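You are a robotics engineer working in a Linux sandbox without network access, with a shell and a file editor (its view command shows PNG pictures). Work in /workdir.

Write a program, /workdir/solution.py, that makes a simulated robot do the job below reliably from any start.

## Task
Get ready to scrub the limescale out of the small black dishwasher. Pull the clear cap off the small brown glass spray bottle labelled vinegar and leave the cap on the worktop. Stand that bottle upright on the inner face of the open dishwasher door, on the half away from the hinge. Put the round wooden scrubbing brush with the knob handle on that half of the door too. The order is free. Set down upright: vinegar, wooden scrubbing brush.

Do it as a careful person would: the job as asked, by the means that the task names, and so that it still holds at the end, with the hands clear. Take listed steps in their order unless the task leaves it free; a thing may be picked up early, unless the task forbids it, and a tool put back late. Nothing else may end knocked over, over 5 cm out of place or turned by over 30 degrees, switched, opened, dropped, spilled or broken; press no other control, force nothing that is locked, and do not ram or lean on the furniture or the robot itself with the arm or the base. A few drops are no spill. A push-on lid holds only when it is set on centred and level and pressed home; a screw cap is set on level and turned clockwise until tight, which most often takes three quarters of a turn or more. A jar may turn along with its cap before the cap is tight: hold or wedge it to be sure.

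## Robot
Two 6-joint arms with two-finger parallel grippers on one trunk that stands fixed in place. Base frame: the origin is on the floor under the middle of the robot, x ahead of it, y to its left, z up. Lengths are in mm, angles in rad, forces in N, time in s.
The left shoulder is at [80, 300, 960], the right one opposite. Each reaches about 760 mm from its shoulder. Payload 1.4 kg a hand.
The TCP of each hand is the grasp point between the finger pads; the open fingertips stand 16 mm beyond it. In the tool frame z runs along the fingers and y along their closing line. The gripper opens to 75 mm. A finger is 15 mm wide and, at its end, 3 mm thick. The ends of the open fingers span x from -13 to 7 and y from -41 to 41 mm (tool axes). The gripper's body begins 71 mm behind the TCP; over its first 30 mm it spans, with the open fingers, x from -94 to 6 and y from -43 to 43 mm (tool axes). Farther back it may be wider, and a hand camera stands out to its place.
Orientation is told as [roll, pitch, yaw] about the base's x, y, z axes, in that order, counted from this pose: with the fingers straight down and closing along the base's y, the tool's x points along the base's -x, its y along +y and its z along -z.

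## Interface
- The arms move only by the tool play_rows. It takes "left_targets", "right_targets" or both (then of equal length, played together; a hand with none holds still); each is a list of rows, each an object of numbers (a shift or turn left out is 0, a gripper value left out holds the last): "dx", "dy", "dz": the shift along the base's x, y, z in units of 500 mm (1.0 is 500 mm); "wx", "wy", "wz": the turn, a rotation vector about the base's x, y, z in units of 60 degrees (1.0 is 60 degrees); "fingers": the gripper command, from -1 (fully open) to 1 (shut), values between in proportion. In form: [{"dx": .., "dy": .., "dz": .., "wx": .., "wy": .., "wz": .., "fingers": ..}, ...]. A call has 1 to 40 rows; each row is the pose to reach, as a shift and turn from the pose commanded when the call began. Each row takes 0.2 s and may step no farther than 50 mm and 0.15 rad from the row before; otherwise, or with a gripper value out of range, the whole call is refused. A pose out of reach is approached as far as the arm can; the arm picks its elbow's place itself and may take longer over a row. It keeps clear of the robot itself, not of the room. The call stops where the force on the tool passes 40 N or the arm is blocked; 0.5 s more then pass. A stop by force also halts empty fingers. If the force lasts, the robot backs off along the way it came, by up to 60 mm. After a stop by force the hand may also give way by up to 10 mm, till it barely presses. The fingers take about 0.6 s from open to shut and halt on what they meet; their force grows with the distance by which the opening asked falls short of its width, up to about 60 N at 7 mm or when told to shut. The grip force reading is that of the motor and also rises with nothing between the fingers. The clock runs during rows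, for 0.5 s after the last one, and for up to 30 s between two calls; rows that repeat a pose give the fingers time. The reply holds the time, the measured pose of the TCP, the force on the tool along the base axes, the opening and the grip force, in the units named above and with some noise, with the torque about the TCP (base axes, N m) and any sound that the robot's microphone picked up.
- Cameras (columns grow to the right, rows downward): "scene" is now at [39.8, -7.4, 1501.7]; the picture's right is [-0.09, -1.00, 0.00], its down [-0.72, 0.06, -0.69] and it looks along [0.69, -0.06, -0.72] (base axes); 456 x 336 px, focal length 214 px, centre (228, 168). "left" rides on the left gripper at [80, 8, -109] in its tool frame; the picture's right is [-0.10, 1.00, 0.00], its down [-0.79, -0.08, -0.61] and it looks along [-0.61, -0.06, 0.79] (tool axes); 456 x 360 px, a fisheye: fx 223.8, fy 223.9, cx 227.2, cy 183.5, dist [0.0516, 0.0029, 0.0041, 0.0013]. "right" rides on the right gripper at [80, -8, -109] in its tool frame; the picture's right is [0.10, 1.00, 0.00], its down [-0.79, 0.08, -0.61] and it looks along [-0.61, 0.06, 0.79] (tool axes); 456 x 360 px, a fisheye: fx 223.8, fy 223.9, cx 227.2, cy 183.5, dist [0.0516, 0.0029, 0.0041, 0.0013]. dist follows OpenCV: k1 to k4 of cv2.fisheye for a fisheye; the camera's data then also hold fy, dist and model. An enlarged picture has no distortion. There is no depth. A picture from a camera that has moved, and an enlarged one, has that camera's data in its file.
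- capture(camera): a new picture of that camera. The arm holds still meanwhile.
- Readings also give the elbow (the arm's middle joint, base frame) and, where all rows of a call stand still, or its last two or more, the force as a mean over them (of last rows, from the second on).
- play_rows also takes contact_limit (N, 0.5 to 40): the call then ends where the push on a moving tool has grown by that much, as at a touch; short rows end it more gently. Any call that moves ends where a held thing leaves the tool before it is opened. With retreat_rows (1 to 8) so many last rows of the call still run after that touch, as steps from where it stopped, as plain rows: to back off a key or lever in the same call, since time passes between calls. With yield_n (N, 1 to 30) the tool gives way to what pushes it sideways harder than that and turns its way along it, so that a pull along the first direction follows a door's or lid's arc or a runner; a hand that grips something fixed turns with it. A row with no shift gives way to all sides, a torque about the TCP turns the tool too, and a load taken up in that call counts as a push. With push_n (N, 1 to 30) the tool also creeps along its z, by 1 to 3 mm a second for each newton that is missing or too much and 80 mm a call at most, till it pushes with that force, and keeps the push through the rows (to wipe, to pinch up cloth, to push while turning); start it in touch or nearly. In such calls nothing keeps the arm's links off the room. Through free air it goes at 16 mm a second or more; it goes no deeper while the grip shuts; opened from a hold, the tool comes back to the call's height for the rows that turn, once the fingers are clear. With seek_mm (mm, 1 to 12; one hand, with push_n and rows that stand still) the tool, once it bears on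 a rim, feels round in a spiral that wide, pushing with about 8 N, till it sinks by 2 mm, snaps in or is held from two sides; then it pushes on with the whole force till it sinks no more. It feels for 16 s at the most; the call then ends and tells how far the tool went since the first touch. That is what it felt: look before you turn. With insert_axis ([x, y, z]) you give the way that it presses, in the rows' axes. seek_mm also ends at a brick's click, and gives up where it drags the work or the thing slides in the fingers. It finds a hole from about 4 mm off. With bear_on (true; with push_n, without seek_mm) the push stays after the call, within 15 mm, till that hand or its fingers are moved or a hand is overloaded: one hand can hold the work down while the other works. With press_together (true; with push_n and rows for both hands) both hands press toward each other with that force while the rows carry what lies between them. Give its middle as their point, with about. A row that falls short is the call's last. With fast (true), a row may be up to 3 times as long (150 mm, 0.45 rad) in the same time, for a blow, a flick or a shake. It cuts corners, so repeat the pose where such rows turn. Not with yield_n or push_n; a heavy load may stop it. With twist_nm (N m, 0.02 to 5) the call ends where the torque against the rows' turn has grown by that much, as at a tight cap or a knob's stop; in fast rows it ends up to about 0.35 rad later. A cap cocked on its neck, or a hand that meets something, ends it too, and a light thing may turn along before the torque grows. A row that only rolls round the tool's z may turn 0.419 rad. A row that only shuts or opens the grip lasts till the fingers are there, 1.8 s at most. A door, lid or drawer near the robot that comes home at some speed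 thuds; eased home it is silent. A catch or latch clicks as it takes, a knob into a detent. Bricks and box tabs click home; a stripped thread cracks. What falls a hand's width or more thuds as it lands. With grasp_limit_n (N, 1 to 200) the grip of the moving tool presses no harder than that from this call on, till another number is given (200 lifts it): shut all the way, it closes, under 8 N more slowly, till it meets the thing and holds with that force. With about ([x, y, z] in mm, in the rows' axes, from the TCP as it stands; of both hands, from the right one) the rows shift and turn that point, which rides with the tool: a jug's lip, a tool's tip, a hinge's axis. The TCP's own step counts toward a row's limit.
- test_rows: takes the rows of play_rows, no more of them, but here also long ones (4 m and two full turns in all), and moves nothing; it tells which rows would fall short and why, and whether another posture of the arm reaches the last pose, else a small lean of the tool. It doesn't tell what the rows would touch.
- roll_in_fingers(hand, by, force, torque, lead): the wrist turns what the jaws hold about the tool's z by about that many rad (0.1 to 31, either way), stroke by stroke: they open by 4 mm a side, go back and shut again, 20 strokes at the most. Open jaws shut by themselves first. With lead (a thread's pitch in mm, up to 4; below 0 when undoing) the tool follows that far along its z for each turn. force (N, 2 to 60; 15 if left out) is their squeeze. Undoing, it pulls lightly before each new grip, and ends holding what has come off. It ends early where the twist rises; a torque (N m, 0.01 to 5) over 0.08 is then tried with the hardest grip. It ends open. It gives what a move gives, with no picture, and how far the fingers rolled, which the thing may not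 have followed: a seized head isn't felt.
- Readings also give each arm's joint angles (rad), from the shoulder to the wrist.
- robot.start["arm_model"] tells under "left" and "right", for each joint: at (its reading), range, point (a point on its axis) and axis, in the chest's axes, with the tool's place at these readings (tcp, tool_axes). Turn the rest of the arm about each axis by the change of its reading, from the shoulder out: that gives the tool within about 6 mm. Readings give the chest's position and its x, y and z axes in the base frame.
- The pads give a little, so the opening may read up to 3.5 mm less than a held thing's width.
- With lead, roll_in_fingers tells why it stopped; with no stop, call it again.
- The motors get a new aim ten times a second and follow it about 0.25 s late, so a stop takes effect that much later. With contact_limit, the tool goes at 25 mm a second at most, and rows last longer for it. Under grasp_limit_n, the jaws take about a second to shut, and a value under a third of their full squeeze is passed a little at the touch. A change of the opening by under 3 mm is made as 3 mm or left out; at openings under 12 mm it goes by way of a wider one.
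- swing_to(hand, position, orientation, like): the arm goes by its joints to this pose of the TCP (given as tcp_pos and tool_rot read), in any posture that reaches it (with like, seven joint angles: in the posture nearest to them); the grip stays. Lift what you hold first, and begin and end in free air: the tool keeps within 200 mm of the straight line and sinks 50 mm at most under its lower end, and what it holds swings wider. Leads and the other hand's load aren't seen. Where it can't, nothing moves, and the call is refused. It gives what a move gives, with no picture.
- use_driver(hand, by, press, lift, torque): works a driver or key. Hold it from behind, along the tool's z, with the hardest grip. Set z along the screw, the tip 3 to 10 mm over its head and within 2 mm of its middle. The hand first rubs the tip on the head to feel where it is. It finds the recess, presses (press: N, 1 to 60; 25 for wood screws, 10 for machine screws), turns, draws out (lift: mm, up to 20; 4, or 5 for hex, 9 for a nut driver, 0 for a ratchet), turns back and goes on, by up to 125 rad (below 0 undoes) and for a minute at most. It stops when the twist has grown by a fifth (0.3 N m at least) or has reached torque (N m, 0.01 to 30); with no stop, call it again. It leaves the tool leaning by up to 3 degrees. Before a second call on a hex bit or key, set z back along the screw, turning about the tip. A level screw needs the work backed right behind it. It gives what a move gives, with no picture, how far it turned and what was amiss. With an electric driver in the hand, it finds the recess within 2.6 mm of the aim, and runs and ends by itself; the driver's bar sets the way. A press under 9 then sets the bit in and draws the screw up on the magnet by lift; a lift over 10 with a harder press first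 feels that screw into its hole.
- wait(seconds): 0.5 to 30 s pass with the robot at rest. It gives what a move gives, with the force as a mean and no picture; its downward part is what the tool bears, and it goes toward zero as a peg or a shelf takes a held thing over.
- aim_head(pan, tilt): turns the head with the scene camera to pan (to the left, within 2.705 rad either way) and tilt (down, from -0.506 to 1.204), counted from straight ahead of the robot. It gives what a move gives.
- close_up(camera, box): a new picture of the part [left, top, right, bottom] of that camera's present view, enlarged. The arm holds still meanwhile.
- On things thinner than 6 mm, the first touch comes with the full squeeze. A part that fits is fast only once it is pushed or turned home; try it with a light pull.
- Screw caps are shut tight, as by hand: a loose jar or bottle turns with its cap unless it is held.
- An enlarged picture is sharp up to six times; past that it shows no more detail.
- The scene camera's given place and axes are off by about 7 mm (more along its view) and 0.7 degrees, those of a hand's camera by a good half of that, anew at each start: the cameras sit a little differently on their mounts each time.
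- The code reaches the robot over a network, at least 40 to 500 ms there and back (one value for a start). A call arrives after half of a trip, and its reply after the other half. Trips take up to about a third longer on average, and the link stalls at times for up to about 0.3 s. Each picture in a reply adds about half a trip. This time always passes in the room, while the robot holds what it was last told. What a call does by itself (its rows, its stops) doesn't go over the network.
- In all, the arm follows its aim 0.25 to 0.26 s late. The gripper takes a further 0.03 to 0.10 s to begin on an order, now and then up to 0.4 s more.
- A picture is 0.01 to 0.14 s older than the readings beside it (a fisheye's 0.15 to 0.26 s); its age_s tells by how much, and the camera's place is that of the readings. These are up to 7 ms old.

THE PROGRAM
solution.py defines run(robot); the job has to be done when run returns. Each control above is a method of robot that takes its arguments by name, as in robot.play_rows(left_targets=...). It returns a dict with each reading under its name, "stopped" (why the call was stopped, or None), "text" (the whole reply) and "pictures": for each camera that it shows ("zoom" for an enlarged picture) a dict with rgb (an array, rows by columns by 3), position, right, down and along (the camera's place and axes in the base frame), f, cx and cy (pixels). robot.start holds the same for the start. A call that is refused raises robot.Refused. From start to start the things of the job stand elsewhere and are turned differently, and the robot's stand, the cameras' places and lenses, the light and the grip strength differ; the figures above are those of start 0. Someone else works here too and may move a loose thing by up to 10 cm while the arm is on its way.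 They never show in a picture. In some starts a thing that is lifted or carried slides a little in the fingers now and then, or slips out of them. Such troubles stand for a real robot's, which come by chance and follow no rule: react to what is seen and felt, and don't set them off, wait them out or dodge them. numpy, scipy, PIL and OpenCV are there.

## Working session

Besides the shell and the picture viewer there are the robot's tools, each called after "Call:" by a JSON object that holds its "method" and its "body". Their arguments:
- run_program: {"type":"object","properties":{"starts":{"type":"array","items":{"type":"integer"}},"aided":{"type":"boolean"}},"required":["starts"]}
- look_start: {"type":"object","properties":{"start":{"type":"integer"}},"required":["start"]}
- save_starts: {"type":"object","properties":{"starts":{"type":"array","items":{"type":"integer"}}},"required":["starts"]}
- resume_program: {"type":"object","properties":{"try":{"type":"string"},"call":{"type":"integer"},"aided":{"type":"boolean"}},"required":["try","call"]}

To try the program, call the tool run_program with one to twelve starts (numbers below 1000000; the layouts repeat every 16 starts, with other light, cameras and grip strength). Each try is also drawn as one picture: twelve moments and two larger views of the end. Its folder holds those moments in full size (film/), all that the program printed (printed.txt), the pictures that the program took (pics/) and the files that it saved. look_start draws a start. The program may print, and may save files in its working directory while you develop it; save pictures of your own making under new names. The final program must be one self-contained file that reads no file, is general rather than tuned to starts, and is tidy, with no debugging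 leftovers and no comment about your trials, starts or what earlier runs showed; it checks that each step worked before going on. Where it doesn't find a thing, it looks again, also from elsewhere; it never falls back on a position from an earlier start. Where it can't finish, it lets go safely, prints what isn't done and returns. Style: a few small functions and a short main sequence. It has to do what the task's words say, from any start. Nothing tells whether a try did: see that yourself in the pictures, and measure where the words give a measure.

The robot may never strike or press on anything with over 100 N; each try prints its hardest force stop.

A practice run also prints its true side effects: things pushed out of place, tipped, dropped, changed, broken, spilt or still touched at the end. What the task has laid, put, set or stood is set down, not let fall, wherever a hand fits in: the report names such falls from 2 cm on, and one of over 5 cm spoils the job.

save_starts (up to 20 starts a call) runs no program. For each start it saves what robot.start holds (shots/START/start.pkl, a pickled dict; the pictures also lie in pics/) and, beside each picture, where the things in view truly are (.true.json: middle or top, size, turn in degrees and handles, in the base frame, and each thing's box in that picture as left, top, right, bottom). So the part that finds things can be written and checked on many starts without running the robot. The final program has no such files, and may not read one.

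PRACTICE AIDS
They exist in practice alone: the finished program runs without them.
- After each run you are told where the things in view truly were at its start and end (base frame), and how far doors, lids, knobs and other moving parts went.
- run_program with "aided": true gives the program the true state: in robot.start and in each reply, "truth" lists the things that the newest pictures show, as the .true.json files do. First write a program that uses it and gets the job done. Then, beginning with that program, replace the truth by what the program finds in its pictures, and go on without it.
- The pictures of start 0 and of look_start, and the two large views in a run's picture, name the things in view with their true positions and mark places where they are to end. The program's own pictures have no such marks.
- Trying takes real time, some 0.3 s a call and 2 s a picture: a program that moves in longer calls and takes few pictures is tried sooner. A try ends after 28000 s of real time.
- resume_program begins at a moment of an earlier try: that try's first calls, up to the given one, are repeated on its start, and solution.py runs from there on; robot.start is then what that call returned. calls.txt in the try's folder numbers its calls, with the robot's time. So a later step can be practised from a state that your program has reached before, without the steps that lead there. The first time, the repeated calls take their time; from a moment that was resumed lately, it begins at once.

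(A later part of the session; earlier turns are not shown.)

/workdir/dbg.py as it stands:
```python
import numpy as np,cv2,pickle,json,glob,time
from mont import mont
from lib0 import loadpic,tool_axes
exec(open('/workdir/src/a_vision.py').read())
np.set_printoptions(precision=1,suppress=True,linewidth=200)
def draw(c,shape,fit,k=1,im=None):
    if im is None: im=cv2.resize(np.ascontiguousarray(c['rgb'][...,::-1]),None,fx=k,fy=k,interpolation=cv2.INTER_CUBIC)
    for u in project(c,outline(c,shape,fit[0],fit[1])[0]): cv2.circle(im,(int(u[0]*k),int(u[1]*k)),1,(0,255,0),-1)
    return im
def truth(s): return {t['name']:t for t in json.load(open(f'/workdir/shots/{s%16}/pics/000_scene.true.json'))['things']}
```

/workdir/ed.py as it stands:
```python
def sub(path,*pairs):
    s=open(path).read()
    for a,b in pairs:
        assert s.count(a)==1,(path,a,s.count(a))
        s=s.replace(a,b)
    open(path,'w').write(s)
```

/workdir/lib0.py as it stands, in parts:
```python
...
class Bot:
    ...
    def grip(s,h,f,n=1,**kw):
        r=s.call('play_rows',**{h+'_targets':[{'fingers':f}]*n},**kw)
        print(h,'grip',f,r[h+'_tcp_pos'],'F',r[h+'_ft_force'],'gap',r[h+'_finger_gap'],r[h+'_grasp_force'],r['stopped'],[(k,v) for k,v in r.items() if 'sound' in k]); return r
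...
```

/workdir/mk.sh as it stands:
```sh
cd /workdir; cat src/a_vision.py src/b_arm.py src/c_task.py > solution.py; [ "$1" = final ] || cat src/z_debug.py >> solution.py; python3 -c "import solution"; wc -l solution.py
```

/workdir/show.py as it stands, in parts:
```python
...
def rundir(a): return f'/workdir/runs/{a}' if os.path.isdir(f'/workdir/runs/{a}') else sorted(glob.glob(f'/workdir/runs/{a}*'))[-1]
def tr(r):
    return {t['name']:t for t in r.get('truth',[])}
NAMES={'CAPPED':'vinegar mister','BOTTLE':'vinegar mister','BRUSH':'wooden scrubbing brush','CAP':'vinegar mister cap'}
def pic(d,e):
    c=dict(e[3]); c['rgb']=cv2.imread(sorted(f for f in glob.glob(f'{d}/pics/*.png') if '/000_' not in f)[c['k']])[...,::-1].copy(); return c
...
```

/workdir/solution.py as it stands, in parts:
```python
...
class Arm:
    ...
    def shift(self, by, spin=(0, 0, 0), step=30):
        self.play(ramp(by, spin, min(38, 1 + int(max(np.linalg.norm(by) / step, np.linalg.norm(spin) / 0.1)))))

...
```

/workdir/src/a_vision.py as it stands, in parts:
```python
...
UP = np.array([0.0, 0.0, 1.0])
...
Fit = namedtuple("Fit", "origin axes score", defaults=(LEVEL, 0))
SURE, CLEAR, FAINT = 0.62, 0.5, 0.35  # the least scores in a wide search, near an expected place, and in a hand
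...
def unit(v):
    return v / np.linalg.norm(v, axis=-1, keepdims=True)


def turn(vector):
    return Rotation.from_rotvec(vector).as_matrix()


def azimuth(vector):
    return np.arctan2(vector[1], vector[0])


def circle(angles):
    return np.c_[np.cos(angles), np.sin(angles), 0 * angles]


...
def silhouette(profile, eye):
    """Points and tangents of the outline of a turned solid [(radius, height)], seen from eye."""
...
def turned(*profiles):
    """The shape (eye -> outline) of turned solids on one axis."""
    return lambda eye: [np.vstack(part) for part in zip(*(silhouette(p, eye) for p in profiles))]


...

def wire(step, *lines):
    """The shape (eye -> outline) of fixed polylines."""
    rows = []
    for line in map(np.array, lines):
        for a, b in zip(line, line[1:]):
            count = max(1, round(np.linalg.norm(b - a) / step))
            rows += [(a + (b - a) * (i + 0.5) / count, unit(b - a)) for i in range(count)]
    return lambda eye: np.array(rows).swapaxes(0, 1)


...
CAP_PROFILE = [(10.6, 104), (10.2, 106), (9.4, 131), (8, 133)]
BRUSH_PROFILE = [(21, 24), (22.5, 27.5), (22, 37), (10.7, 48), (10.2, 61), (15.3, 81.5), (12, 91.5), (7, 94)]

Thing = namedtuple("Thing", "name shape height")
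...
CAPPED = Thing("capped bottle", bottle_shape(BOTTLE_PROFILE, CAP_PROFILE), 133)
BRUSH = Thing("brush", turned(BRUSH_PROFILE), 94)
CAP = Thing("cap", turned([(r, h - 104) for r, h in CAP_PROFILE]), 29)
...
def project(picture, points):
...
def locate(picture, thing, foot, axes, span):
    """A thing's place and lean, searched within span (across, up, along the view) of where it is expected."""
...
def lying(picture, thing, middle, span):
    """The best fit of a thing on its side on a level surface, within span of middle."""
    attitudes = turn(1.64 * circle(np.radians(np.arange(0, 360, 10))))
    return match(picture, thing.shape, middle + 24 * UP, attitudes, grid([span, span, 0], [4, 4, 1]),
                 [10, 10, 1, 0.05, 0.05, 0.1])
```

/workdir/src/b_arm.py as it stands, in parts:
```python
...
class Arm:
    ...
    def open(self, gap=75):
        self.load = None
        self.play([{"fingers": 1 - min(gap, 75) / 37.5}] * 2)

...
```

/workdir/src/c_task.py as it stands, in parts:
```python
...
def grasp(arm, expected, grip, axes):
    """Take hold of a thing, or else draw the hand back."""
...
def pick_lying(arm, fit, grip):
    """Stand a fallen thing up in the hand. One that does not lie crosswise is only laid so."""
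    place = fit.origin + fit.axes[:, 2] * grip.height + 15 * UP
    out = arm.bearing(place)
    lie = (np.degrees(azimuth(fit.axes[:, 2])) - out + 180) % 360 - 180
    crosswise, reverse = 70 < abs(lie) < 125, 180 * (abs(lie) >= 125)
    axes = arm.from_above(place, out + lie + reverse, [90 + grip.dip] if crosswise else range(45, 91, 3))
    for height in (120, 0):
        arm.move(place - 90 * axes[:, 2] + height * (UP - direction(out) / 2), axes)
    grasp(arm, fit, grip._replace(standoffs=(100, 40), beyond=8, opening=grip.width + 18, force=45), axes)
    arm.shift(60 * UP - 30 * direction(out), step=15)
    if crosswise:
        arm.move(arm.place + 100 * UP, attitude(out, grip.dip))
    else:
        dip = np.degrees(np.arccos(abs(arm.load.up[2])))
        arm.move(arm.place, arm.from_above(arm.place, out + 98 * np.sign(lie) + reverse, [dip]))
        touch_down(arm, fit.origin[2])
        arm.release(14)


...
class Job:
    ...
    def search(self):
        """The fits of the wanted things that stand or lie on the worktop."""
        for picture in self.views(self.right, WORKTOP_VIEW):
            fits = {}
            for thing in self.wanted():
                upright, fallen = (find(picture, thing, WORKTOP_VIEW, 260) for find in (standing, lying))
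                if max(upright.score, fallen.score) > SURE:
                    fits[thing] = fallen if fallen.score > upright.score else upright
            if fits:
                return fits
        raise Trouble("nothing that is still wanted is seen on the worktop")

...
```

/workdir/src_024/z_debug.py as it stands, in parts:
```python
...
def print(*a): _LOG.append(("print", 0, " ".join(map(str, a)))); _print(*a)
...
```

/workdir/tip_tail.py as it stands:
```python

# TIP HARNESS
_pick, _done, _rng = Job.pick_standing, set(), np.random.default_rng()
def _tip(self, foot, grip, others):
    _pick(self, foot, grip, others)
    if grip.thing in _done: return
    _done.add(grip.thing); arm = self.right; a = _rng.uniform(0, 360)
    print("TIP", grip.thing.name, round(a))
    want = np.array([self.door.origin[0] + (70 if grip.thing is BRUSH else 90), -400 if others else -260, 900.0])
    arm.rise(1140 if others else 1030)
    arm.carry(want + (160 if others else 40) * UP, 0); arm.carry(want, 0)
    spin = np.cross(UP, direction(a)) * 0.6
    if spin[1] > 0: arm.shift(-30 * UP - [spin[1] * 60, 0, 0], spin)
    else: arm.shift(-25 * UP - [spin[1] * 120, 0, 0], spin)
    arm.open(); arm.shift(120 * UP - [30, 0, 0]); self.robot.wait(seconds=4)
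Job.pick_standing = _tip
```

```bash
cd /workdir && cat > lie.py <<'E'
# summary of the lying recoveries
from show import *
for d in sorted(sum((glob.glob(f'/workdir/runs/{p}*') for p in sys.argv[1:]),[])):
    print(d.split('/')[-1]); T={}; pend=[]; cur=None
    for e in pickle.load(open(d+'/log.pkl','rb')):
        if e[0]=='call':
            last=e; T.update(tr(e[4]))
            if 'pick_lying' in e[5] and e[2]=='play_rows' and ('close_in' not in e[5] and 'touch_down' not in e[5] and cur or e[4]['stopped']):
                t=T[NAMES[cur or 'BRUSH']]; r=e[4]; nm=[x for x in e[5] if x not in('play',)][-1]
                if nm!='open' and 'release' not in e[5]: print('     ',e[1],nm,np.round(r['right_tcp_pos']),r['right_finger_gap'],np.array(r['right_joint angles'])[4:],t['centre'],t['tilt'],(r['stopped'] or '')[:20])
                if 'release' in e[5]: cur=None
        if e[0]=='print': print('  P',last[1],e[2][:70],last[5][-5:-1] if 'stopped' in e[2] else '')
        if e[0]=='fit' and 'search' in last[5]:
            pend.append(e); cur=None
            if len(pend)==2:
                t=T[NAMES[e[2]]]; print('  S',e[1],e[2],f'{pend[0][4][2]:.2f} {e[4][2]:.2f} tilt',t['tilt'],*((t['centre'],np.round(e[4][0]+e[4][1][:,2]*50),round(np.degrees(azimuth(e[4][1][:,2])))) if t['tilt']>20 else ())); pend=[]
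        if e[0]=='fit' and 'pick_lying' in last[5]:
            cur=e[2]; o,ax,sc=e[4]; print('    F',e[1],np.round(o+ax[:,2]*50),round(np.degrees(azimuth(ax[:,2]))),round(np.degrees(ax[2,2])),f'{sc:.2f}',T[NAMES[cur]]['centre'])
E
python3 lie.py 025
```

```text
025_start5
  S 16 CAPPED 0.87 0.65 tilt 0
  S 16 BRUSH 0.77 0.73 tilt 0
  P 31 TIP brush 314 
  S 43 CAPPED 0.87 0.66 tilt 0
  S 43 BRUSH 0.46 0.57 tilt 98 [637.0, -426.0, 880.0] [ 659. -130.  880.] 163
  P 59 TIP capped bottle 169 
  P 65 Trouble: the right arm stopped in row 7 (right hand): the force on the ['advance', 'pick_nearest', '_tip', 'shift']
  S 174 BRUSH 0.36 0.53 tilt 98 [637.0, -426.0, 880.0] [785. -30. 880.] 81
  S 176 BRUSH 0.34 0.89 tilt 98 [637.0, -426.0, 880.0] [ 660. -405.  880.] -40
    F 183 [ 632. -413.  888.] -39 -16 0.69 [637.0, -426.0, 880.0]
    F 186 [ 622. -412.  893.] -38 -14 0.45 [637.0, -427.0, 880.0]
  P 188 Trouble: the brush is not where the right hand expected it 
  S 199 BRUSH 0.36 0.49 tilt 98 [635.0, -428.0, 880.0] [786. -32. 880.] 85
  S 201 BRUSH 0.32 0.90 tilt 98 [635.0, -428.0, 880.0] [ 656. -402.  880.] -23
    F 208 [ 623. -413.  895.] -25 -19 0.64 [635.0, -428.0, 880.0]
    F 211 [ 621. -413.  892.] -25 -19 0.49 [635.0, -428.0, 880.0]
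  P 213 Trouble: the brush is not where the right hand expected it 
  S 224 BRUSH 0.39 0.48 tilt 98 [635.0, -428.0, 880.0] [533. -18. 880.] 99
  S 226 BRUSH 0.25 0.91 tilt 98 [635.0, -428.0, 880.0] [ 656. -403.  881.] -23
    F 233 [ 622. -410.  896.] -20 -18 0.66 [635.0, -428.0, 880.0]
    F 236 [ 621. -412.  892.] -20 -18 0.50 [635.0, -428.0, 880.0]
  P 238 Trouble: the brush is not where the right hand expected it 
  S 249 BRUSH 0.38 0.51 tilt 98 [635.0, -428.0, 880.0] [785. -29. 881.] 75
  S 251 BRUSH 0.26 0.88 tilt 98 [635.0, -428.0, 880.0] [ 657. -404.  880.] -26
    F 258 [ 623. -410.  895.] -25 -19 0.67 [635.0, -428.0, 880.0]
    F 261 [ 624. -413.  891.] -25 -18 0.46 [635.0, -428.0, 880.0]
  P 263 Trouble: the brush is not where the right hand expected it 
  S 274 BRUSH 0.41 0.54 tilt 98 [635.0, -428.0, 880.0] [ 624. -423.  881.] -52
  S 276 BRUSH 0.32 0.92 tilt 98 [635.0, -428.0, 880.0] [ 656. -403.  881.] -27
    F 283 [ 622. -410.  896.] -27 -20 0.69 [635.0, -428.0, 880.0]
    F 286 [ 623. -414.  890.] -27 -21 0.49 [635.0, -428.0, 880.0]
  P 288 Trouble: the brush is not where the right hand expected it 
  S 299 BRUSH 0.41 0.59 tilt 98 [635.0, -428.0, 880.0] [ 625. -424.  881.] -52
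  S 301 BRUSH 0.25 0.87 tilt 98 [635.0, -428.0, 880.0] [ 655. -402.  881.] -25
    F 308 [ 626. -413.  894.] -29 -20 0.60 [635.0, -428.0, 880.0]
  P 310 Trouble: the brush is not where the right hand expected it 
  P 318 Not done: the scrubbing brush upright on the outer half of the door 
025_start7
  S 16 CAPPED 0.88 0.67 tilt 0
  S 16 BRUSH 0.81 0.76 tilt 0
  P 38 TIP brush 163 
  P 42 Trouble: the right arm stopped in row 6 (right hand): the force on the ['advance', 'pick_nearest', '_tip', 'shift']
  S 79 CAPPED 0.89 0.68 tilt 0
  P 97 TIP capped bottle 311 
  S 114 CAPPED 0.40 0.77 tilt 91 [600.0, -271.0, 881.0] [ 597. -278.  879.] -34
    F 119 [ 595. -266.  866.] -34 -4 0.72 [600.0, -271.0, 881.0]
    F 122 [ 595. -267.  872.] -33 -6 0.67 [600.0, -271.0, 881.0]
    F 125 [ 599. -269.  875.] -33 -6 0.59 [600.0, -271.0, 881.0]
    F 133 [ 599. -269.  875.] -33 -6 0.56 [600.0, -271.0, 881.0]
      134 shut [ 634. -293.  880.] 21.5 [0.9 1.7 0.6] [600.0, -272.0, 881.0] 92 
      135 shift [ 602. -294.  928.] 21.5 [1.  1.7 0.6] [569.0, -272.0, 929.0] 93 
      136 shift [ 600. -295.  939.] 21.5 [1.4 2.2 1.9] [603.0, -259.0, 938.0] 91 
  S 165 CAPPED 0.40 0.80 tilt 91 [606.0, -258.0, 881.0] [ 613. -264.  876.] -102
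    F 173 [ 615. -245.  880.] -98 1 0.53 [606.0, -258.0, 881.0]
    F 181 [ 625. -249.  890.] -99 2 0.78 [606.0, -258.0, 881.0]
    F 186 [ 620. -245.  878.] -95 1 0.58 [606.0, -257.0, 881.0]
    F 196 [ 614. -245.  869.] -96 0 0.55 [606.0, -256.0, 881.0]
    F 198 [ 621. -247.  875.] -96 0 0.54 [606.0, -256.0, 881.0]
    F 203 [ 626. -248.  878.] -96 0 0.53 [606.0, -256.0, 881.0]
      204 shut [ 621. -295.  880.] 21.5 [1.4 1.3 1.5] [606.0, -256.0, 881.0] 92 
      205 shift [ 591. -297.  935.] 21.5 [1.3 1.3 1.5] [554.0, -253.0, 891.0] 90 
      206 shift [ 588. -298. 1010.] 21.5 [-0.1  1.6  0. ] [574.0, -297.0, 987.0] 5 
025_start8
  S 15 CAPPED 0.89 0.72 tilt 0
  S 15 BRUSH 0.80 0.70 tilt 0
  P 34 TIP brush 285 
  S 46 CAPPED 0.88 0.71 tilt 0
  S 46 BRUSH 0.80 0.71 tilt 0
  S 95 CAPPED 0.89 0.72 tilt 0
  P 115 TIP capped bottle 222 
  P 121 Trouble: the right arm stopped in row 7 (right hand): the force on the ['advance', 'pick_nearest', '_tip', 'shift']
```

```bash
cd /workdir && python3 show.py 025_start5 p 174 211
```

```text
   PRINT 188 Trouble: the brush is not where the right hand expected it
```

View /workdir/tmp/m.png

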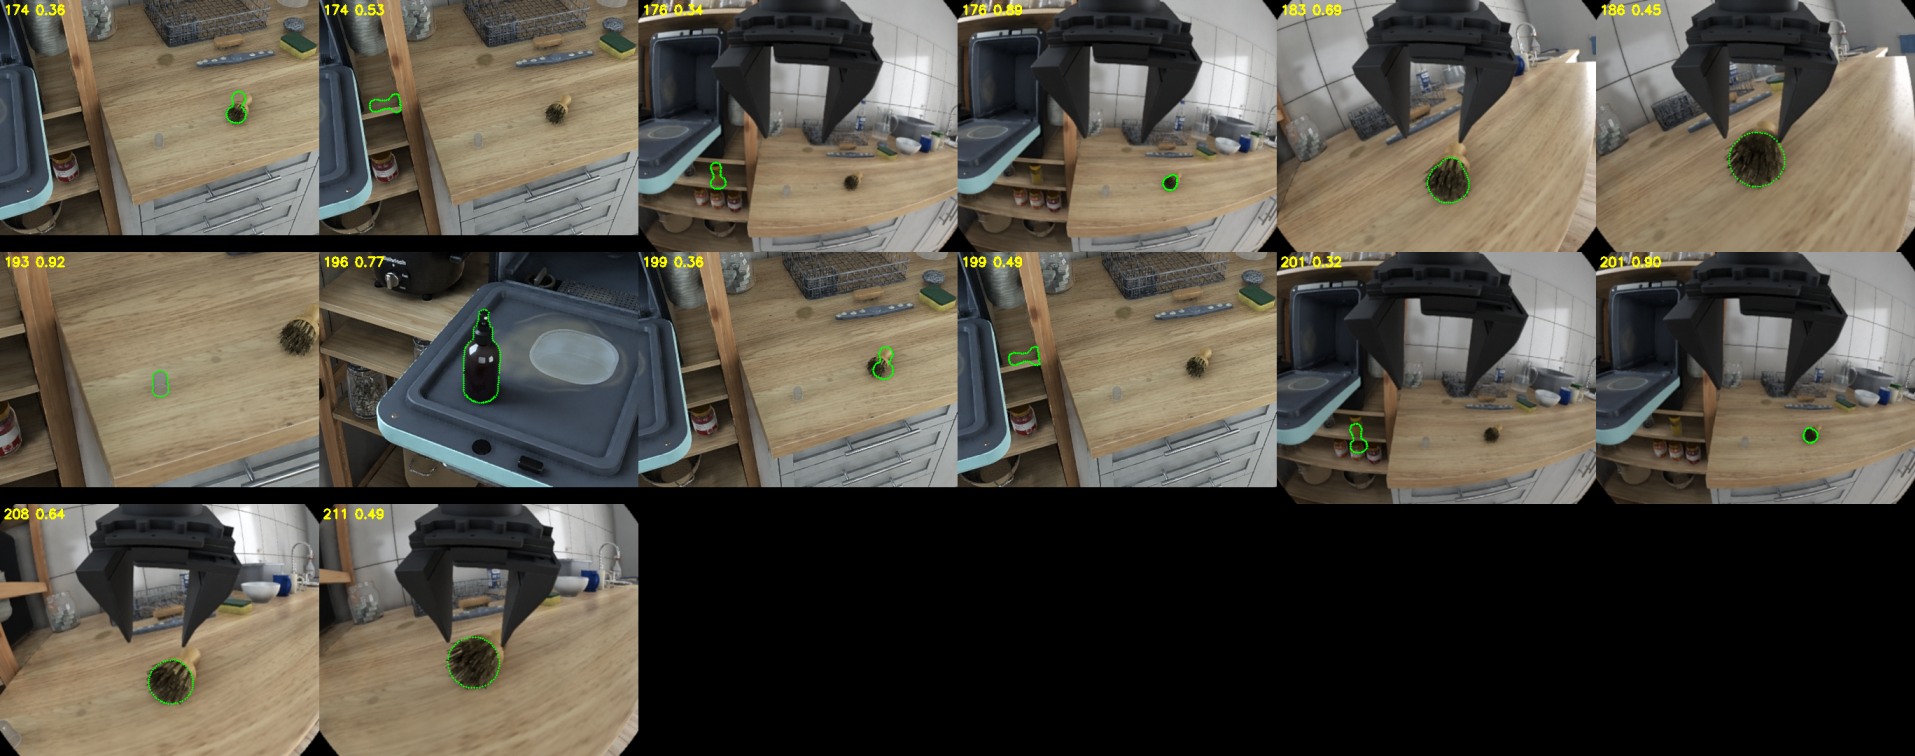

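```bash
cd /workdir && cat > tmp/q.py <<'E'
import sys; sys.path.insert(0,'.')
from show import *
W=np.array([640.,-220,860]); ims=[]
d=rundir('025_start5'); L=pickle.load(open(d+'/log.pkl','rb'))
E={e[1]:e for e in L if e[0]=='fit'}
for prof in ([[(22,1),(19,23)]+BRUSH_PROFILE],[[(20,2),(18,23)]+BRUSH_PROFILE],[[(21,2),(18,24)],[(21,2),(18,23)]+BRUSH_PROFILE]):
    T=Thing('b',turned(*prof),94); o=[]
    for n in (43,174,199,274,176,201,183,186,208,211):
        c=pic(d,E[n])
        if n in (183,208): fit=Fit(np.array([607,-388,895.]),turn(1.7*circle(np.radians([36]))[0]))
        fit=lying(c,T,W,260) if n not in(183,186,208,211) else locate(c,T,fit.origin,fit.axes,(40,40,40))
        o+=[f'{fit.score:.2f}/{np.degrees(azimuth(fit.axes[:,2])):.0f}']
        k=3 if n not in(183,186,208,211) else 1.4
        im=draw(c,T.shape,fit,k); u=(project(c,np.array([630,-420,882.]))*k).astype(int)
        im=cv2.getRectSubPix(im,(190,220),tuple(map(float,u))); ims.append(im[::-1,::-1] if 'dist' in c else im)
    print(o)
cv2.imwrite('tmp/m.png',np.vstack([np.hstack(ims[i:i+10]) for i in range(0,len(ims),10)]))
E
python3 tmp/q.py
```

```text
['0.77/-48', '0.75/-48', '0.72/-48', '0.72/-48', '0.93/-37', '0.71/-47', '0.67/-47', '0.53/-49', '0.60/-47', '0.43/-43']
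['0.72/-49', '0.71/-49', '0.63/-49', '0.65/-48', '0.92/-38', '0.71/-49', '0.64/-47', '0.47/-49', '0.56/-47', '0.46/-44']
['0.71/-49', '0.70/-49', '0.63/-48', '0.74/-48', '0.89/-38', '0.75/-48', '0.54/-47', '0.41/-46', '0.61/-44', '0.46/-37']
```

View /workdir/tmp/m.png

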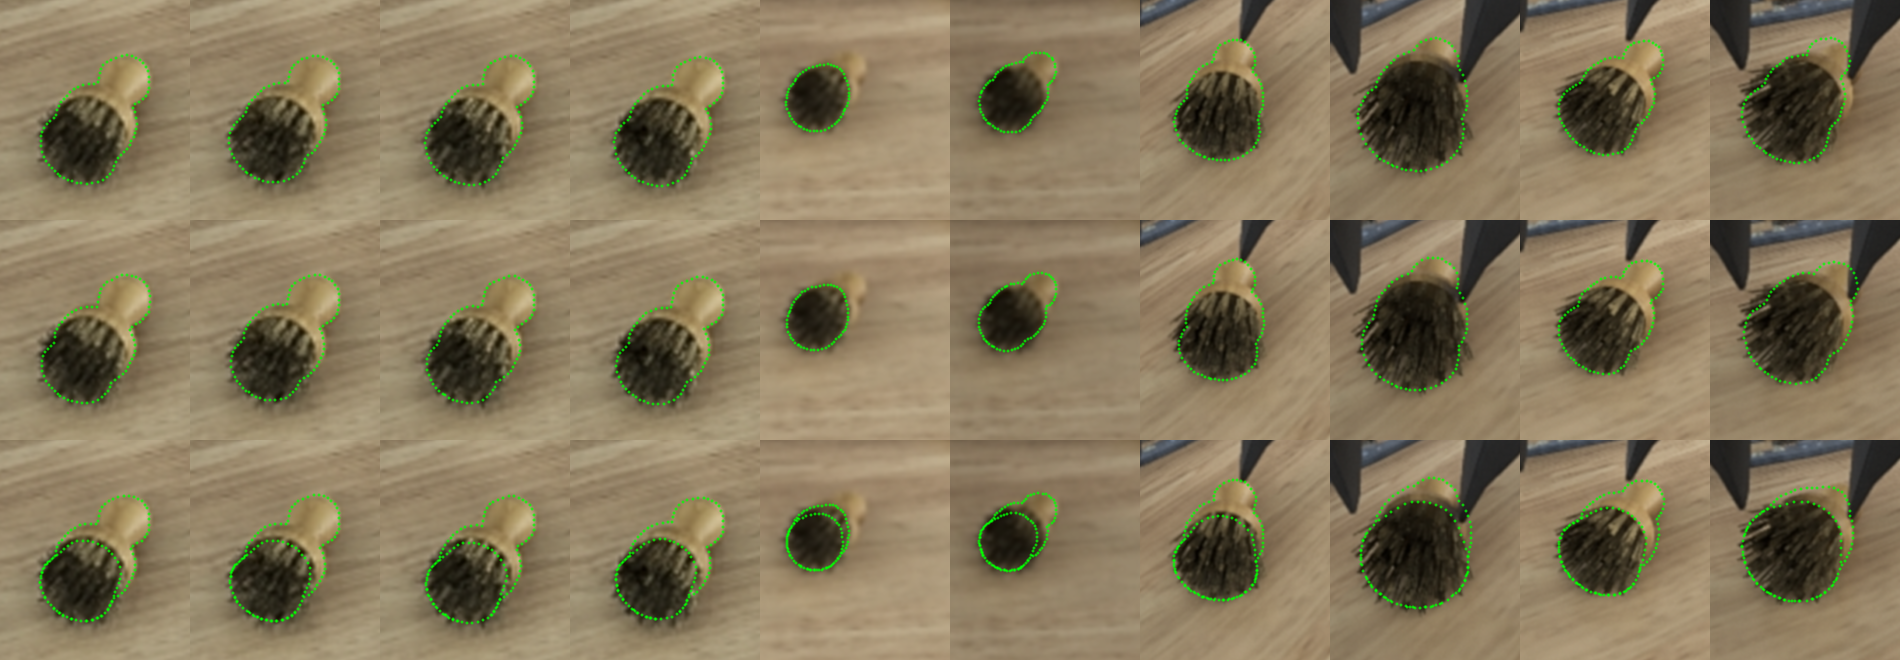

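```bash
cd /workdir && python3 - <<'E'
from ed import sub
sub('src/a_vision.py',
('''def wire(step''','''def brush_shape(eye):
    """The wood alone, unless the ragged bristles face the eye and hide it."""
    return silhouette(BRISTLE_PROFILE + BRUSH_PROFILE if unit(eye)[2] < -0.2 else BRUSH_PROFILE, eye)


def wire(step'''),
('''BRUSH_PROFILE = [''','''BRISTLE_PROFILE = [(22, 1), (19, 23)]
BRUSH_PROFILE = ['''),
('''turned(BRUSH_PROFILE)''','''brush_shape'''))
sub('src/c_task.py',
('''                if max(upright.score, fallen.score) > SURE:
                    fits[thing] = fallen if fallen.score > upright.score else upright
''','''                fit = fallen if fallen.score > upright.score + 0.06 else upright
                if fit.score > SURE:
                    fits[thing] = fit
'''),
('''    grasp(arm, fit, grip._replace(standoffs=(100, 40), beyond=8, opening=grip.width + 18, force=45), axes)
''','''    grip = grip._replace(least_score=FAINT, standoffs=(100, 40), beyond=7, opening=grip.width + 20, force=45)
    grasp(arm, fit, grip, axes)
'''))
sub('tip_tail.py',
('''    if spin[1] > 0: arm.shift(-30 * UP - [spin[1] * 60, 0, 0], spin)
    else: arm.shift(-25 * UP - [spin[1] * 120, 0, 0], spin)
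''','''    ax = turn(spin) @ arm.axes; z = max(860 + 22 - (ax @ arm.load.foot)[2], 860 + 35 - (ax @ [80, 0, -109])[2], 860 + 70 - (ax @ [-44, 0, -240])[2])
    arm.shift((z - arm.place[2]) * UP, spin)
'''),('* 0.6','* 0.7'))
E
sh mk.sh; cat tip_tail.py >> solution.py
```

```text
784 solution.py
```

Call:
{"method": "run_program", "body": {"starts": [0,1,4,9,12], "aided": true}}

```text
start 0: the program ran to its end; ended at 318 s after 182 calls; force stops 1, the hardest at 40 N; side effects: pot brush tipped; picture: runs/026_start0/film.png
truly, at the start (base frame, mm): vinegar mister middle [757.0, -175.0, 915.0], turned -176.0 degrees; open dishwasher door top [555.0, 201.0, 1008.0], turned 0.0 degrees; wooden scrubbing brush middle [600.0, -200.0, 907.0], turned 0.0 degrees; dishwasher door middle [631.0, 200.0, 987.0], turned to 89.0 degrees (shut 0.0, open 89.0); vinegar mister cap middle [757.0, -175.0, 978.0], turned -176.0 degrees
truly, at the end (base frame, mm): vinegar mister middle [757.0, -175.0, 915.0], turned -176.0 degrees; open dishwasher door top [555.0, 201.0, 1008.0], turned 0.0 degrees; wooden scrubbing brush middle [686.0, -401.0, 880.0], turned 126.0 degrees; potted plant middle [374.0, 859.0, 1185.0], turned 0.0 degrees
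truly, parts that move: dishwasher door turns from 0 (shut) to 89 (open) degrees: 89 at the start, 89 to 89 on the way, 89 at the end; vinegar mister button slides from 0 (shut) to 4 (open) mm: -0 at the start, -0 to -0 on the way, -0 at the end; start key slides from 0 (shut) to 2 (open) mm: -0 at the start, -0 to -0 on the way, -0 at the end; top kitchen unit drawer slides from 0 (shut) to 655 (open) mm: 0 at the start, 0 to 0 on the way, 0 at the end; power key slides from 0 (shut) to 2 (open) mm: -0 at the start, -0 to -0 on the way, -0 at the end; second kitchen unit drawer slides from 0 (shut) to 655 (open) mm: 0 at the start, 0 to 0 on the way, 0 at the end; sign slider slides from 0 (shut) to 58 (open) mm: 0 at the start, 0 to 0 on the way, 0 at the end; third kitchen unit drawer slides from 0 (shut) to 655 (open) mm: 0 at the start, 0 to 0 on the way, 0 at the end
TIP brush 24
Trouble: the right arm stopped in row 3 (right hand): the force on the tool passed its limit at 40 N (the readings are from after the stop); the commanded pose is now the measured one
Trouble: the brush is not where the right hand expected it
Trouble: the brush is not where the right hand expected it
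Trouble: the brush is not where the right hand expected it
Trouble: the brush is not where the right hand expected it
Trouble: the brush is not where the right hand expected it
Trouble: the brush is not where the right hand expected it
Not done: the scrubbing brush upright on the outer half of the door
Not done: the vinegar bottle upright on the outer half of the door
Not done: the cap pulled off and left on the worktop

start 1: the program ran to its end; ended at 485 s after 306 calls; force stops 0; side effects: pot brush tipped; picture: runs/026_start1/film.png
truly, at the start (base frame, mm): vinegar mister middle [651.0, -243.0, 915.0], turned 86.0 degrees; open dishwasher door top [555.0, 251.0, 1008.0], turned 0.0 degrees; wooden scrubbing brush middle [600.0, -150.0, 907.0], turned 0.0 degrees; vinegar mister cap middle [651.0, -243.0, 978.0], turned 86.0 degrees; vinegar mister button middle [651.0, -243.0, 981.0], slid to -0.0 (shut 0.0, open 4.0); dishwasher door middle [631.0, 250.0, 987.0], turned to 89.0 degrees (shut 0.0, open 89.0)
truly, at the end (base frame, mm): vinegar mister middle [554.0, 318.0, 1063.0], turned 42.0 degrees; open dishwasher door top [555.0, 251.0, 1008.0], turned 0.0 degrees; wooden scrubbing brush middle [781.0, -380.0, 880.0], turned 12.0 degrees; vinegar mister button middle [555.0, 318.0, 1129.0], slid to -0.0 (shut 0.0, open 4.0); dishwasher door middle [631.0, 251.0, 987.0], turned to 89.0 degrees (shut 0.0, open 89.0); potted plant middle [374.0, 909.0, 1185.0], turned 0.0 degrees
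truly, parts that move: vinegar mister button slides from 0 (shut) to 4 (open) mm: -0 at the start, -0 to -0 on the way, -0 at the end; dishwasher door turns from 0 (shut) to 89 (open) degrees: 89 at the start, 89 to 89 on the way, 89 at the end; top kitchen unit drawer slides from 0 (shut) to 655 (open) mm: 0 at the start, 0 to 0 on the way, 0 at the end; start key slides from 0 (shut) to 2 (open) mm: -0 at the start, -0 to -0 on the way, -0 at the end; power key slides from 0 (shut) to 2 (open) mm: -0 at the start, -0 to -0 on the way, -0 at the end; second kitchen unit drawer slides from 0 (shut) to 655 (open) mm: 0 at the start, 0 to 0 on the way, 0 at the end; sign slider slides from 0 (shut) to 58 (open) mm: 0 at the start, 0 to 0 on the way, 0 at the end; tub light button slides from 0 (shut) to 2 (open) mm: -0 at the start, -0 to -0 on the way, -0 at the end
TIP brush 80
TIP capped bottle 236
Trouble: the right hand cannot get above what lies there
Trouble: the right hand cannot get above what lies there
Trouble: the right hand cannot get above what lies there
Trouble: the right hand cannot get above what lies there
Trouble: the right hand cannot get above what lies there
Trouble: the right hand cannot get above what lies there
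Trouble: the right hand cannot get above what lies there
Not done: the scrubbing brush upright on the outer half of the door

start 4: the program ran to its end; ended at 151 s after 63 calls; force stops 0; side effects: pot brush tipped; picture: runs/026_start4/film.png
truly, at the start (base frame, mm): vinegar mister middle [742.0, -309.0, 915.0], turned -51.0 degrees; open dishwasher door top [555.0, 201.0, 1008.0], turned 0.0 degrees; wooden scrubbing brush middle [600.0, -200.0, 907.0], turned 0.0 degrees; dishwasher door middle [631.0, 200.0, 987.0], turned to 89.0 degrees (shut 0.0, open 89.0); vinegar mister cap middle [742.0, -309.0, 978.0], turned -51.0 degrees; vinegar mister button middle [742.0, -309.0, 981.0], slid to -0.0 (shut 0.0, open 4.0)
truly, at the end (base frame, mm): vinegar mister middle [742.0, -309.0, 915.0], turned -51.0 degrees; open dishwasher door top [555.0, 201.0, 1008.0], turned 0.0 degrees; wooden scrubbing brush middle [695.0, -385.0, 880.0], turned 164.0 degrees; potted plant middle [374.0, 859.0, 1185.0], turned 0.0 degrees; vinegar mister button middle [742.0, -309.0, 981.0], slid to -0.0 (shut 0.0, open 4.0); vinegar mister cap middle [742.0, -309.0, 978.0], turned -51.0 degrees
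truly, parts that move: dishwasher door turns from 0 (shut) to 89 (open) degrees: 89 at the start, 89 to 89 on the way, 89 at the end; vinegar mister button slides from 0 (shut) to 4 (open) mm: -0 at the start, -0 to -0 on the way, -0 at the end; start key slides from 0 (shut) to 2 (open) mm: -0 at the start, -0 to -0 on the way, -0 at the end; power key slides from 0 (shut) to 2 (open) mm: -0 at the start, -0 to -0 on the way, -0 at the end; top kitchen unit drawer slides from 0 (shut) to 655 (open) mm: 0 at the start, 0 to 0 on the way, 0 at the end; second kitchen unit drawer slides from 0 (shut) to 655 (open) mm: 0 at the start, 0 to 0 on the way, 0 at the end; sign slider slides from 0 (shut) to 58 (open) mm: 0 at the start, 0 to 0 on the way, 0 at the end
TIP brush 64
Trouble: the right hand cannot get above what lies there
Trouble: the right hand cannot get above what lies there
Trouble: the right hand cannot get above what lies there
Trouble: the right hand cannot get above what lies there
Trouble: the right hand cannot get above what lies there
Trouble: the right hand cannot get above what lies there
Trouble: the right hand cannot get above what lies there
Not done: the cap pulled off and left on the worktop
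Not done: the scrubbing brush upright on the outer half of the door
Not done: the vinegar bottle upright on the outer half of the door

start 9: the program ran to its end; ended at 645 s after 333 calls; force stops 7, the hardest at 46 N; side effects: pot brush tipped; picture: runs/026_start9/film.png
truly, at the start (base frame, mm): vinegar mister middle [630.0, -84.0, 915.0], turned -161.0 degrees; open dishwasher door top [555.0, 251.0, 1008.0], turned 0.0 degrees; wooden scrubbing brush middle [600.0, -150.0, 907.0], turned 0.0 degrees; vinegar mister cap middle [630.0, -84.0, 978.0], turned -161.0 degrees; vinegar mister button middle [630.0, -84.0, 981.0], slid to -0.0 (shut 0.0, open 4.0); dishwasher door middle [631.0, 250.0, 987.0], turned to 89.0 degrees (shut 0.0, open 89.0)
truly, at the end (base frame, mm): vinegar mister middle [630.0, -84.0, 915.0], turned -161.0 degrees; open dishwasher door top [555.0, 251.0, 1008.0], turned 0.0 degrees; wooden scrubbing brush middle [623.0, -266.0, 880.0], turned -1.0 degrees; potted plant middle [374.0, 909.0, 1185.0], turned 0.0 degrees; dishwasher door middle [631.0, 250.0, 987.0], turned to 89.0 degrees (shut 0.0, open 89.0)
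truly, parts that move: vinegar mister button slides from 0 (shut) to 4 (open) mm: -0 at the start, -0 to -0 on the way, -0 at the end; dishwasher door turns from 0 (shut) to 89 (open) degrees: 89 at the start, 89 to 89 on the way, 89 at the end; top kitchen unit drawer slides from 0 (shut) to 655 (open) mm: 0 at the start, 0 to 0 on the way, 0 at the end; start key slides from 0 (shut) to 2 (open) mm: -0 at the start, -0 to -0 on the way, -0 at the end; power key slides from 0 (shut) to 2 (open) mm: -0 at the start, -0 to -0 on the way, -0 at the end; second kitchen unit drawer slides from 0 (shut) to 655 (open) mm: 0 at the start, 0 to 0 on the way, 0 at the end; sign slider slides from 0 (shut) to 58 (open) mm: 0 at the start, 0 to 0 on the way, 0 at the end
TIP brush 255
Trouble: the right arm stopped in row 2 (right hand): the force on the tool passed its limit at 41 N (the readings are from after the stop); the commanded pose is now the measured one
Trouble: the right arm stopped in row 2 (right hand): the force on the tool passed its limit at 43 N (the readings are from after the stop); the commanded pose is now the measured one
Trouble: the right arm stopped in row 2 (right hand): the force on the tool passed its limit at 40 N (the readings are from after the stop); the commanded pose is now the measured one
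Trouble: the right arm stopped in row 2 (right hand): the force on the tool passed its limit at 46 N (the readings are from after the stop); the commanded pose is now the measured one
Trouble: the right arm stopped in row 2 (right hand): the force on the tool passed its limit at 43 N (the readings are from after the stop); the commanded pose is now the measured one
Trouble: the right arm stopped in row 2 (right hand): the force on the tool passed its limit at 42 N (the readings are from after the stop); the commanded pose is now the measured one
Trouble: the right arm stopped in row 2 (right hand): the force on the tool passed its limit at 43 N (the readings are from after the stop); the commanded pose is now the measured one
Not done: the cap pulled off and left on the worktop
Not done: the scrubbing brush upright on the outer half of the door
Not done: the vinegar bottle upright on the outer half of the door

start 12: the program ran to its end; ended at 113 s after 64 calls; force stops 11, the hardest at 40 N; side effects: pot brush tipped; picture: runs/026_start12/film.png
truly, at the start (base frame, mm): vinegar mister middle [758.0, -261.0, 915.0], turned -136.0 degrees; open dishwasher door top [555.0, 201.0, 1008.0], turned 0.0 degrees; wooden scrubbing brush middle [600.0, -200.0, 907.0], turned 0.0 degrees; dishwasher door middle [631.0, 200.0, 987.0], turned to 89.0 degrees (shut 0.0, open 89.0)
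truly, at the end (base frame, mm): vinegar mister middle [758.0, -261.0, 915.0], turned -136.0 degrees; open dishwasher door top [555.0, 201.0, 1008.0], turned 0.0 degrees; wooden scrubbing brush middle [626.0, -436.0, 880.0], turned -21.0 degrees; spray arm middle [845.0, -520.0, 868.0], turned 84.0 degrees; vinegar mister cap middle [758.0, -261.0, 978.0], turned -136.0 degrees; vinegar mister button middle [758.0, -261.0, 981.0], slid to -0.0 (shut 0.0, open 4.0); top kitchen unit drawer middle [823.0, -375.0, 733.0], slid to 0.0 (shut 0.0, open 655.0); nail brush middle [915.0, -530.0, 877.0], turned 88.0 degrees; sponge middle [830.0, -720.0, 876.0]; potted plant middle [374.0, 859.0, 1185.0], turned 0.0 degrees; second kitchen unit drawer middle [823.0, -375.0, 600.0], slid to 0.0 (shut 0.0, open 655.0)
truly, parts that move: dishwasher door turns from 0 (shut) to 89 (open) degrees: 89 at the start, 89 to 89 on the way, 89 at the end; vinegar mister button slides from 0 (shut) to 4 (open) mm: -0 at the start, -0 to -0 on the way, -0 at the end; top kitchen unit drawer slides from 0 (shut) to 655 (open) mm: 0 at the start, 0 to 0 on the way, 0 at the end; start key slides from 0 (shut) to 2 (open) mm: -0 at the start, -0 to -0 on the way, -0 at the end; power key slides from 0 (shut) to 2 (open) mm: -0 at the start, -0 to -0 on the way, -0 at the end; second kitchen unit drawer slides from 0 (shut) to 655 (open) mm: 0 at the start, 0 to 0 on the way, 0 at the end; sign slider slides from 0 (shut) to 58 (open) mm: 0 at the start, 0 to 0 on the way, 0 at the end
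TIP brush 267
Trouble: the right arm stopped in row 4 (right hand): the force on the tool passed its limit at 40 N (the readings are from after the stop); the commanded pose is now the measured one
Trouble: the right arm stopped in row 4 (right hand): the force on the tool passed its limit at 40 N (the readings are from after the stop); the commanded pose is now the measured one
Trouble: the right arm stopped in row 3 (right hand): the force on the tool passed its limit at 40 N (the readings are from after the stop); the commanded pose is now the measured one
Trouble: the right arm stopped in row 3 (right hand): the force on the tool passed its limit at 40 N (the readings are from after the stop); the commanded pose is now the measured one
Trouble: the right arm stopped in row 2 (right hand): the force on the tool passed its limit at 40 N (the readings are from after the stop); the commanded pose is now the measured one
Trouble: the right arm stopped in row 2 (right hand): the force on the tool passed its limit at 40 N (the readings are from after the stop); the commanded pose is now the measured one
Trouble: the right arm stopped in row 2 (right hand): the force on the tool passed its limit at 40 N (the readings are from after the stop); the commanded pose is now the measured one
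Trouble: the right arm stopped in row 2 (right hand): the force on the tool passed its limit at 40 N (the readings are from after the stop); the commanded pose is now the measured one
Trouble: the right arm stopped in row 3 (right hand): the force on the tool passed its limit at 40 N (the readings are from after the stop); the commanded pose is now the measured one
Trouble: the right arm stopped in row 2 (right hand): the force on the tool passed its limit at 40 N (the readings are from after the stop); the commanded pose is now the measured one
Not done: the scrubbing brush upright on the outer half of the door
Not done: the cap pulled off and left on the worktop
Not done: the vinegar bottle upright on the outer half of the door
```

```bash
cd /workdir && for s in 0 1 4 9 12; do python3 lie.py 026_start$s | awk -v s="026_start$s" '/^026/{p=($0==s)} p' | grep -v "tilt 0$" | head -$([ $s = 1 ] && echo 24 || ([ $s = 4 ] && echo 4 || echo 11)) | cut -c1-160; done
```

```text
026_start0
026_start1
026_start4
026_start9
026_start12Traceback (most recent call last):
  File "/workdir/lie.py", line 16, in <module>
    t=T[NAMES[e[2]]]; print('  S',e[1],e[2],f'{pend[0][4][2]:.2f} {e[4][2]:.2f} tilt',t['tilt'],*((t['centre'],np.round(e[4][0]+e[4][1][:,2]*50),round(np.degrees(azimuth(e[4][1][:,2])))) if t['tilt']>20 else ())); pend=[]
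        ~~~~~^^^^^^
KeyError: 'brush_shape'
Traceback (most recent call last):
  File "/workdir/lie.py", line 16, in <module>
    t=T[NAMES[e[2]]]; print('  S',e[1],e[2],f'{pend[0][4][2]:.2f} {e[4][2]:.2f} tilt',t['tilt'],*((t['centre'],np.round(e[4][0]+e[4][1][:,2]*50),round(np.degrees(azimuth(e[4][1][:,2])))) if t['tilt']>20 else ())); pend=[]
        ~~~~~^^^^^^
KeyError: 'brush_shape'
Traceback (most recent call last):
  File "/workdir/lie.py", line 16, in <module>
    t=T[NAMES[e[2]]]; print('  S',e[1],e[2],f'{pend[0][4][2]:.2f} {e[4][2]:.2f} tilt',t['tilt'],*((t['centre'],np.round(e[4][0]+e[4][1][:,2]*50),round(np.degrees(azimuth(e[4][1][:,2])))) if t['tilt']>20 else ())); pend=[]
        ~~~~~^^^^^^
KeyError: 'brush_shape'
Traceback (most recent call last):
  File "/workdir/lie.py", line 16, in <module>
    t=T[NAMES[e[2]]]; print('  S',e[1],e[2],f'{pend[0][4][2]:.2f} {e[4][2]:.2f} tilt',t['tilt'],*((t['centre'],np.round(e[4][0]+e[4][1][:,2]*50),round(np.degrees(azimuth(e[4][1][:,2])))) if t['tilt']>20 else ())); pend=[]
        ~~~~~^^^^^^
KeyError: 'brush_shape'
Traceback (most recent call last):
  File "/workdir/lie.py", line 16, in <module>
    t=T[NAMES[e[2]]]; print('  S',e[1],e[2],f'{pend[0][4][2]:.2f} {e[4][2]:.2f} tilt',t['tilt'],*((t['centre'],np.round(e[4][0]+e[4][1][:,2]*50),round(np.degrees(azimuth(e[4][1][:,2])))) if t['tilt']>20 else ())); pend=[]
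        ~~~~~^^^^^^
KeyError: 'brush_shape'
```

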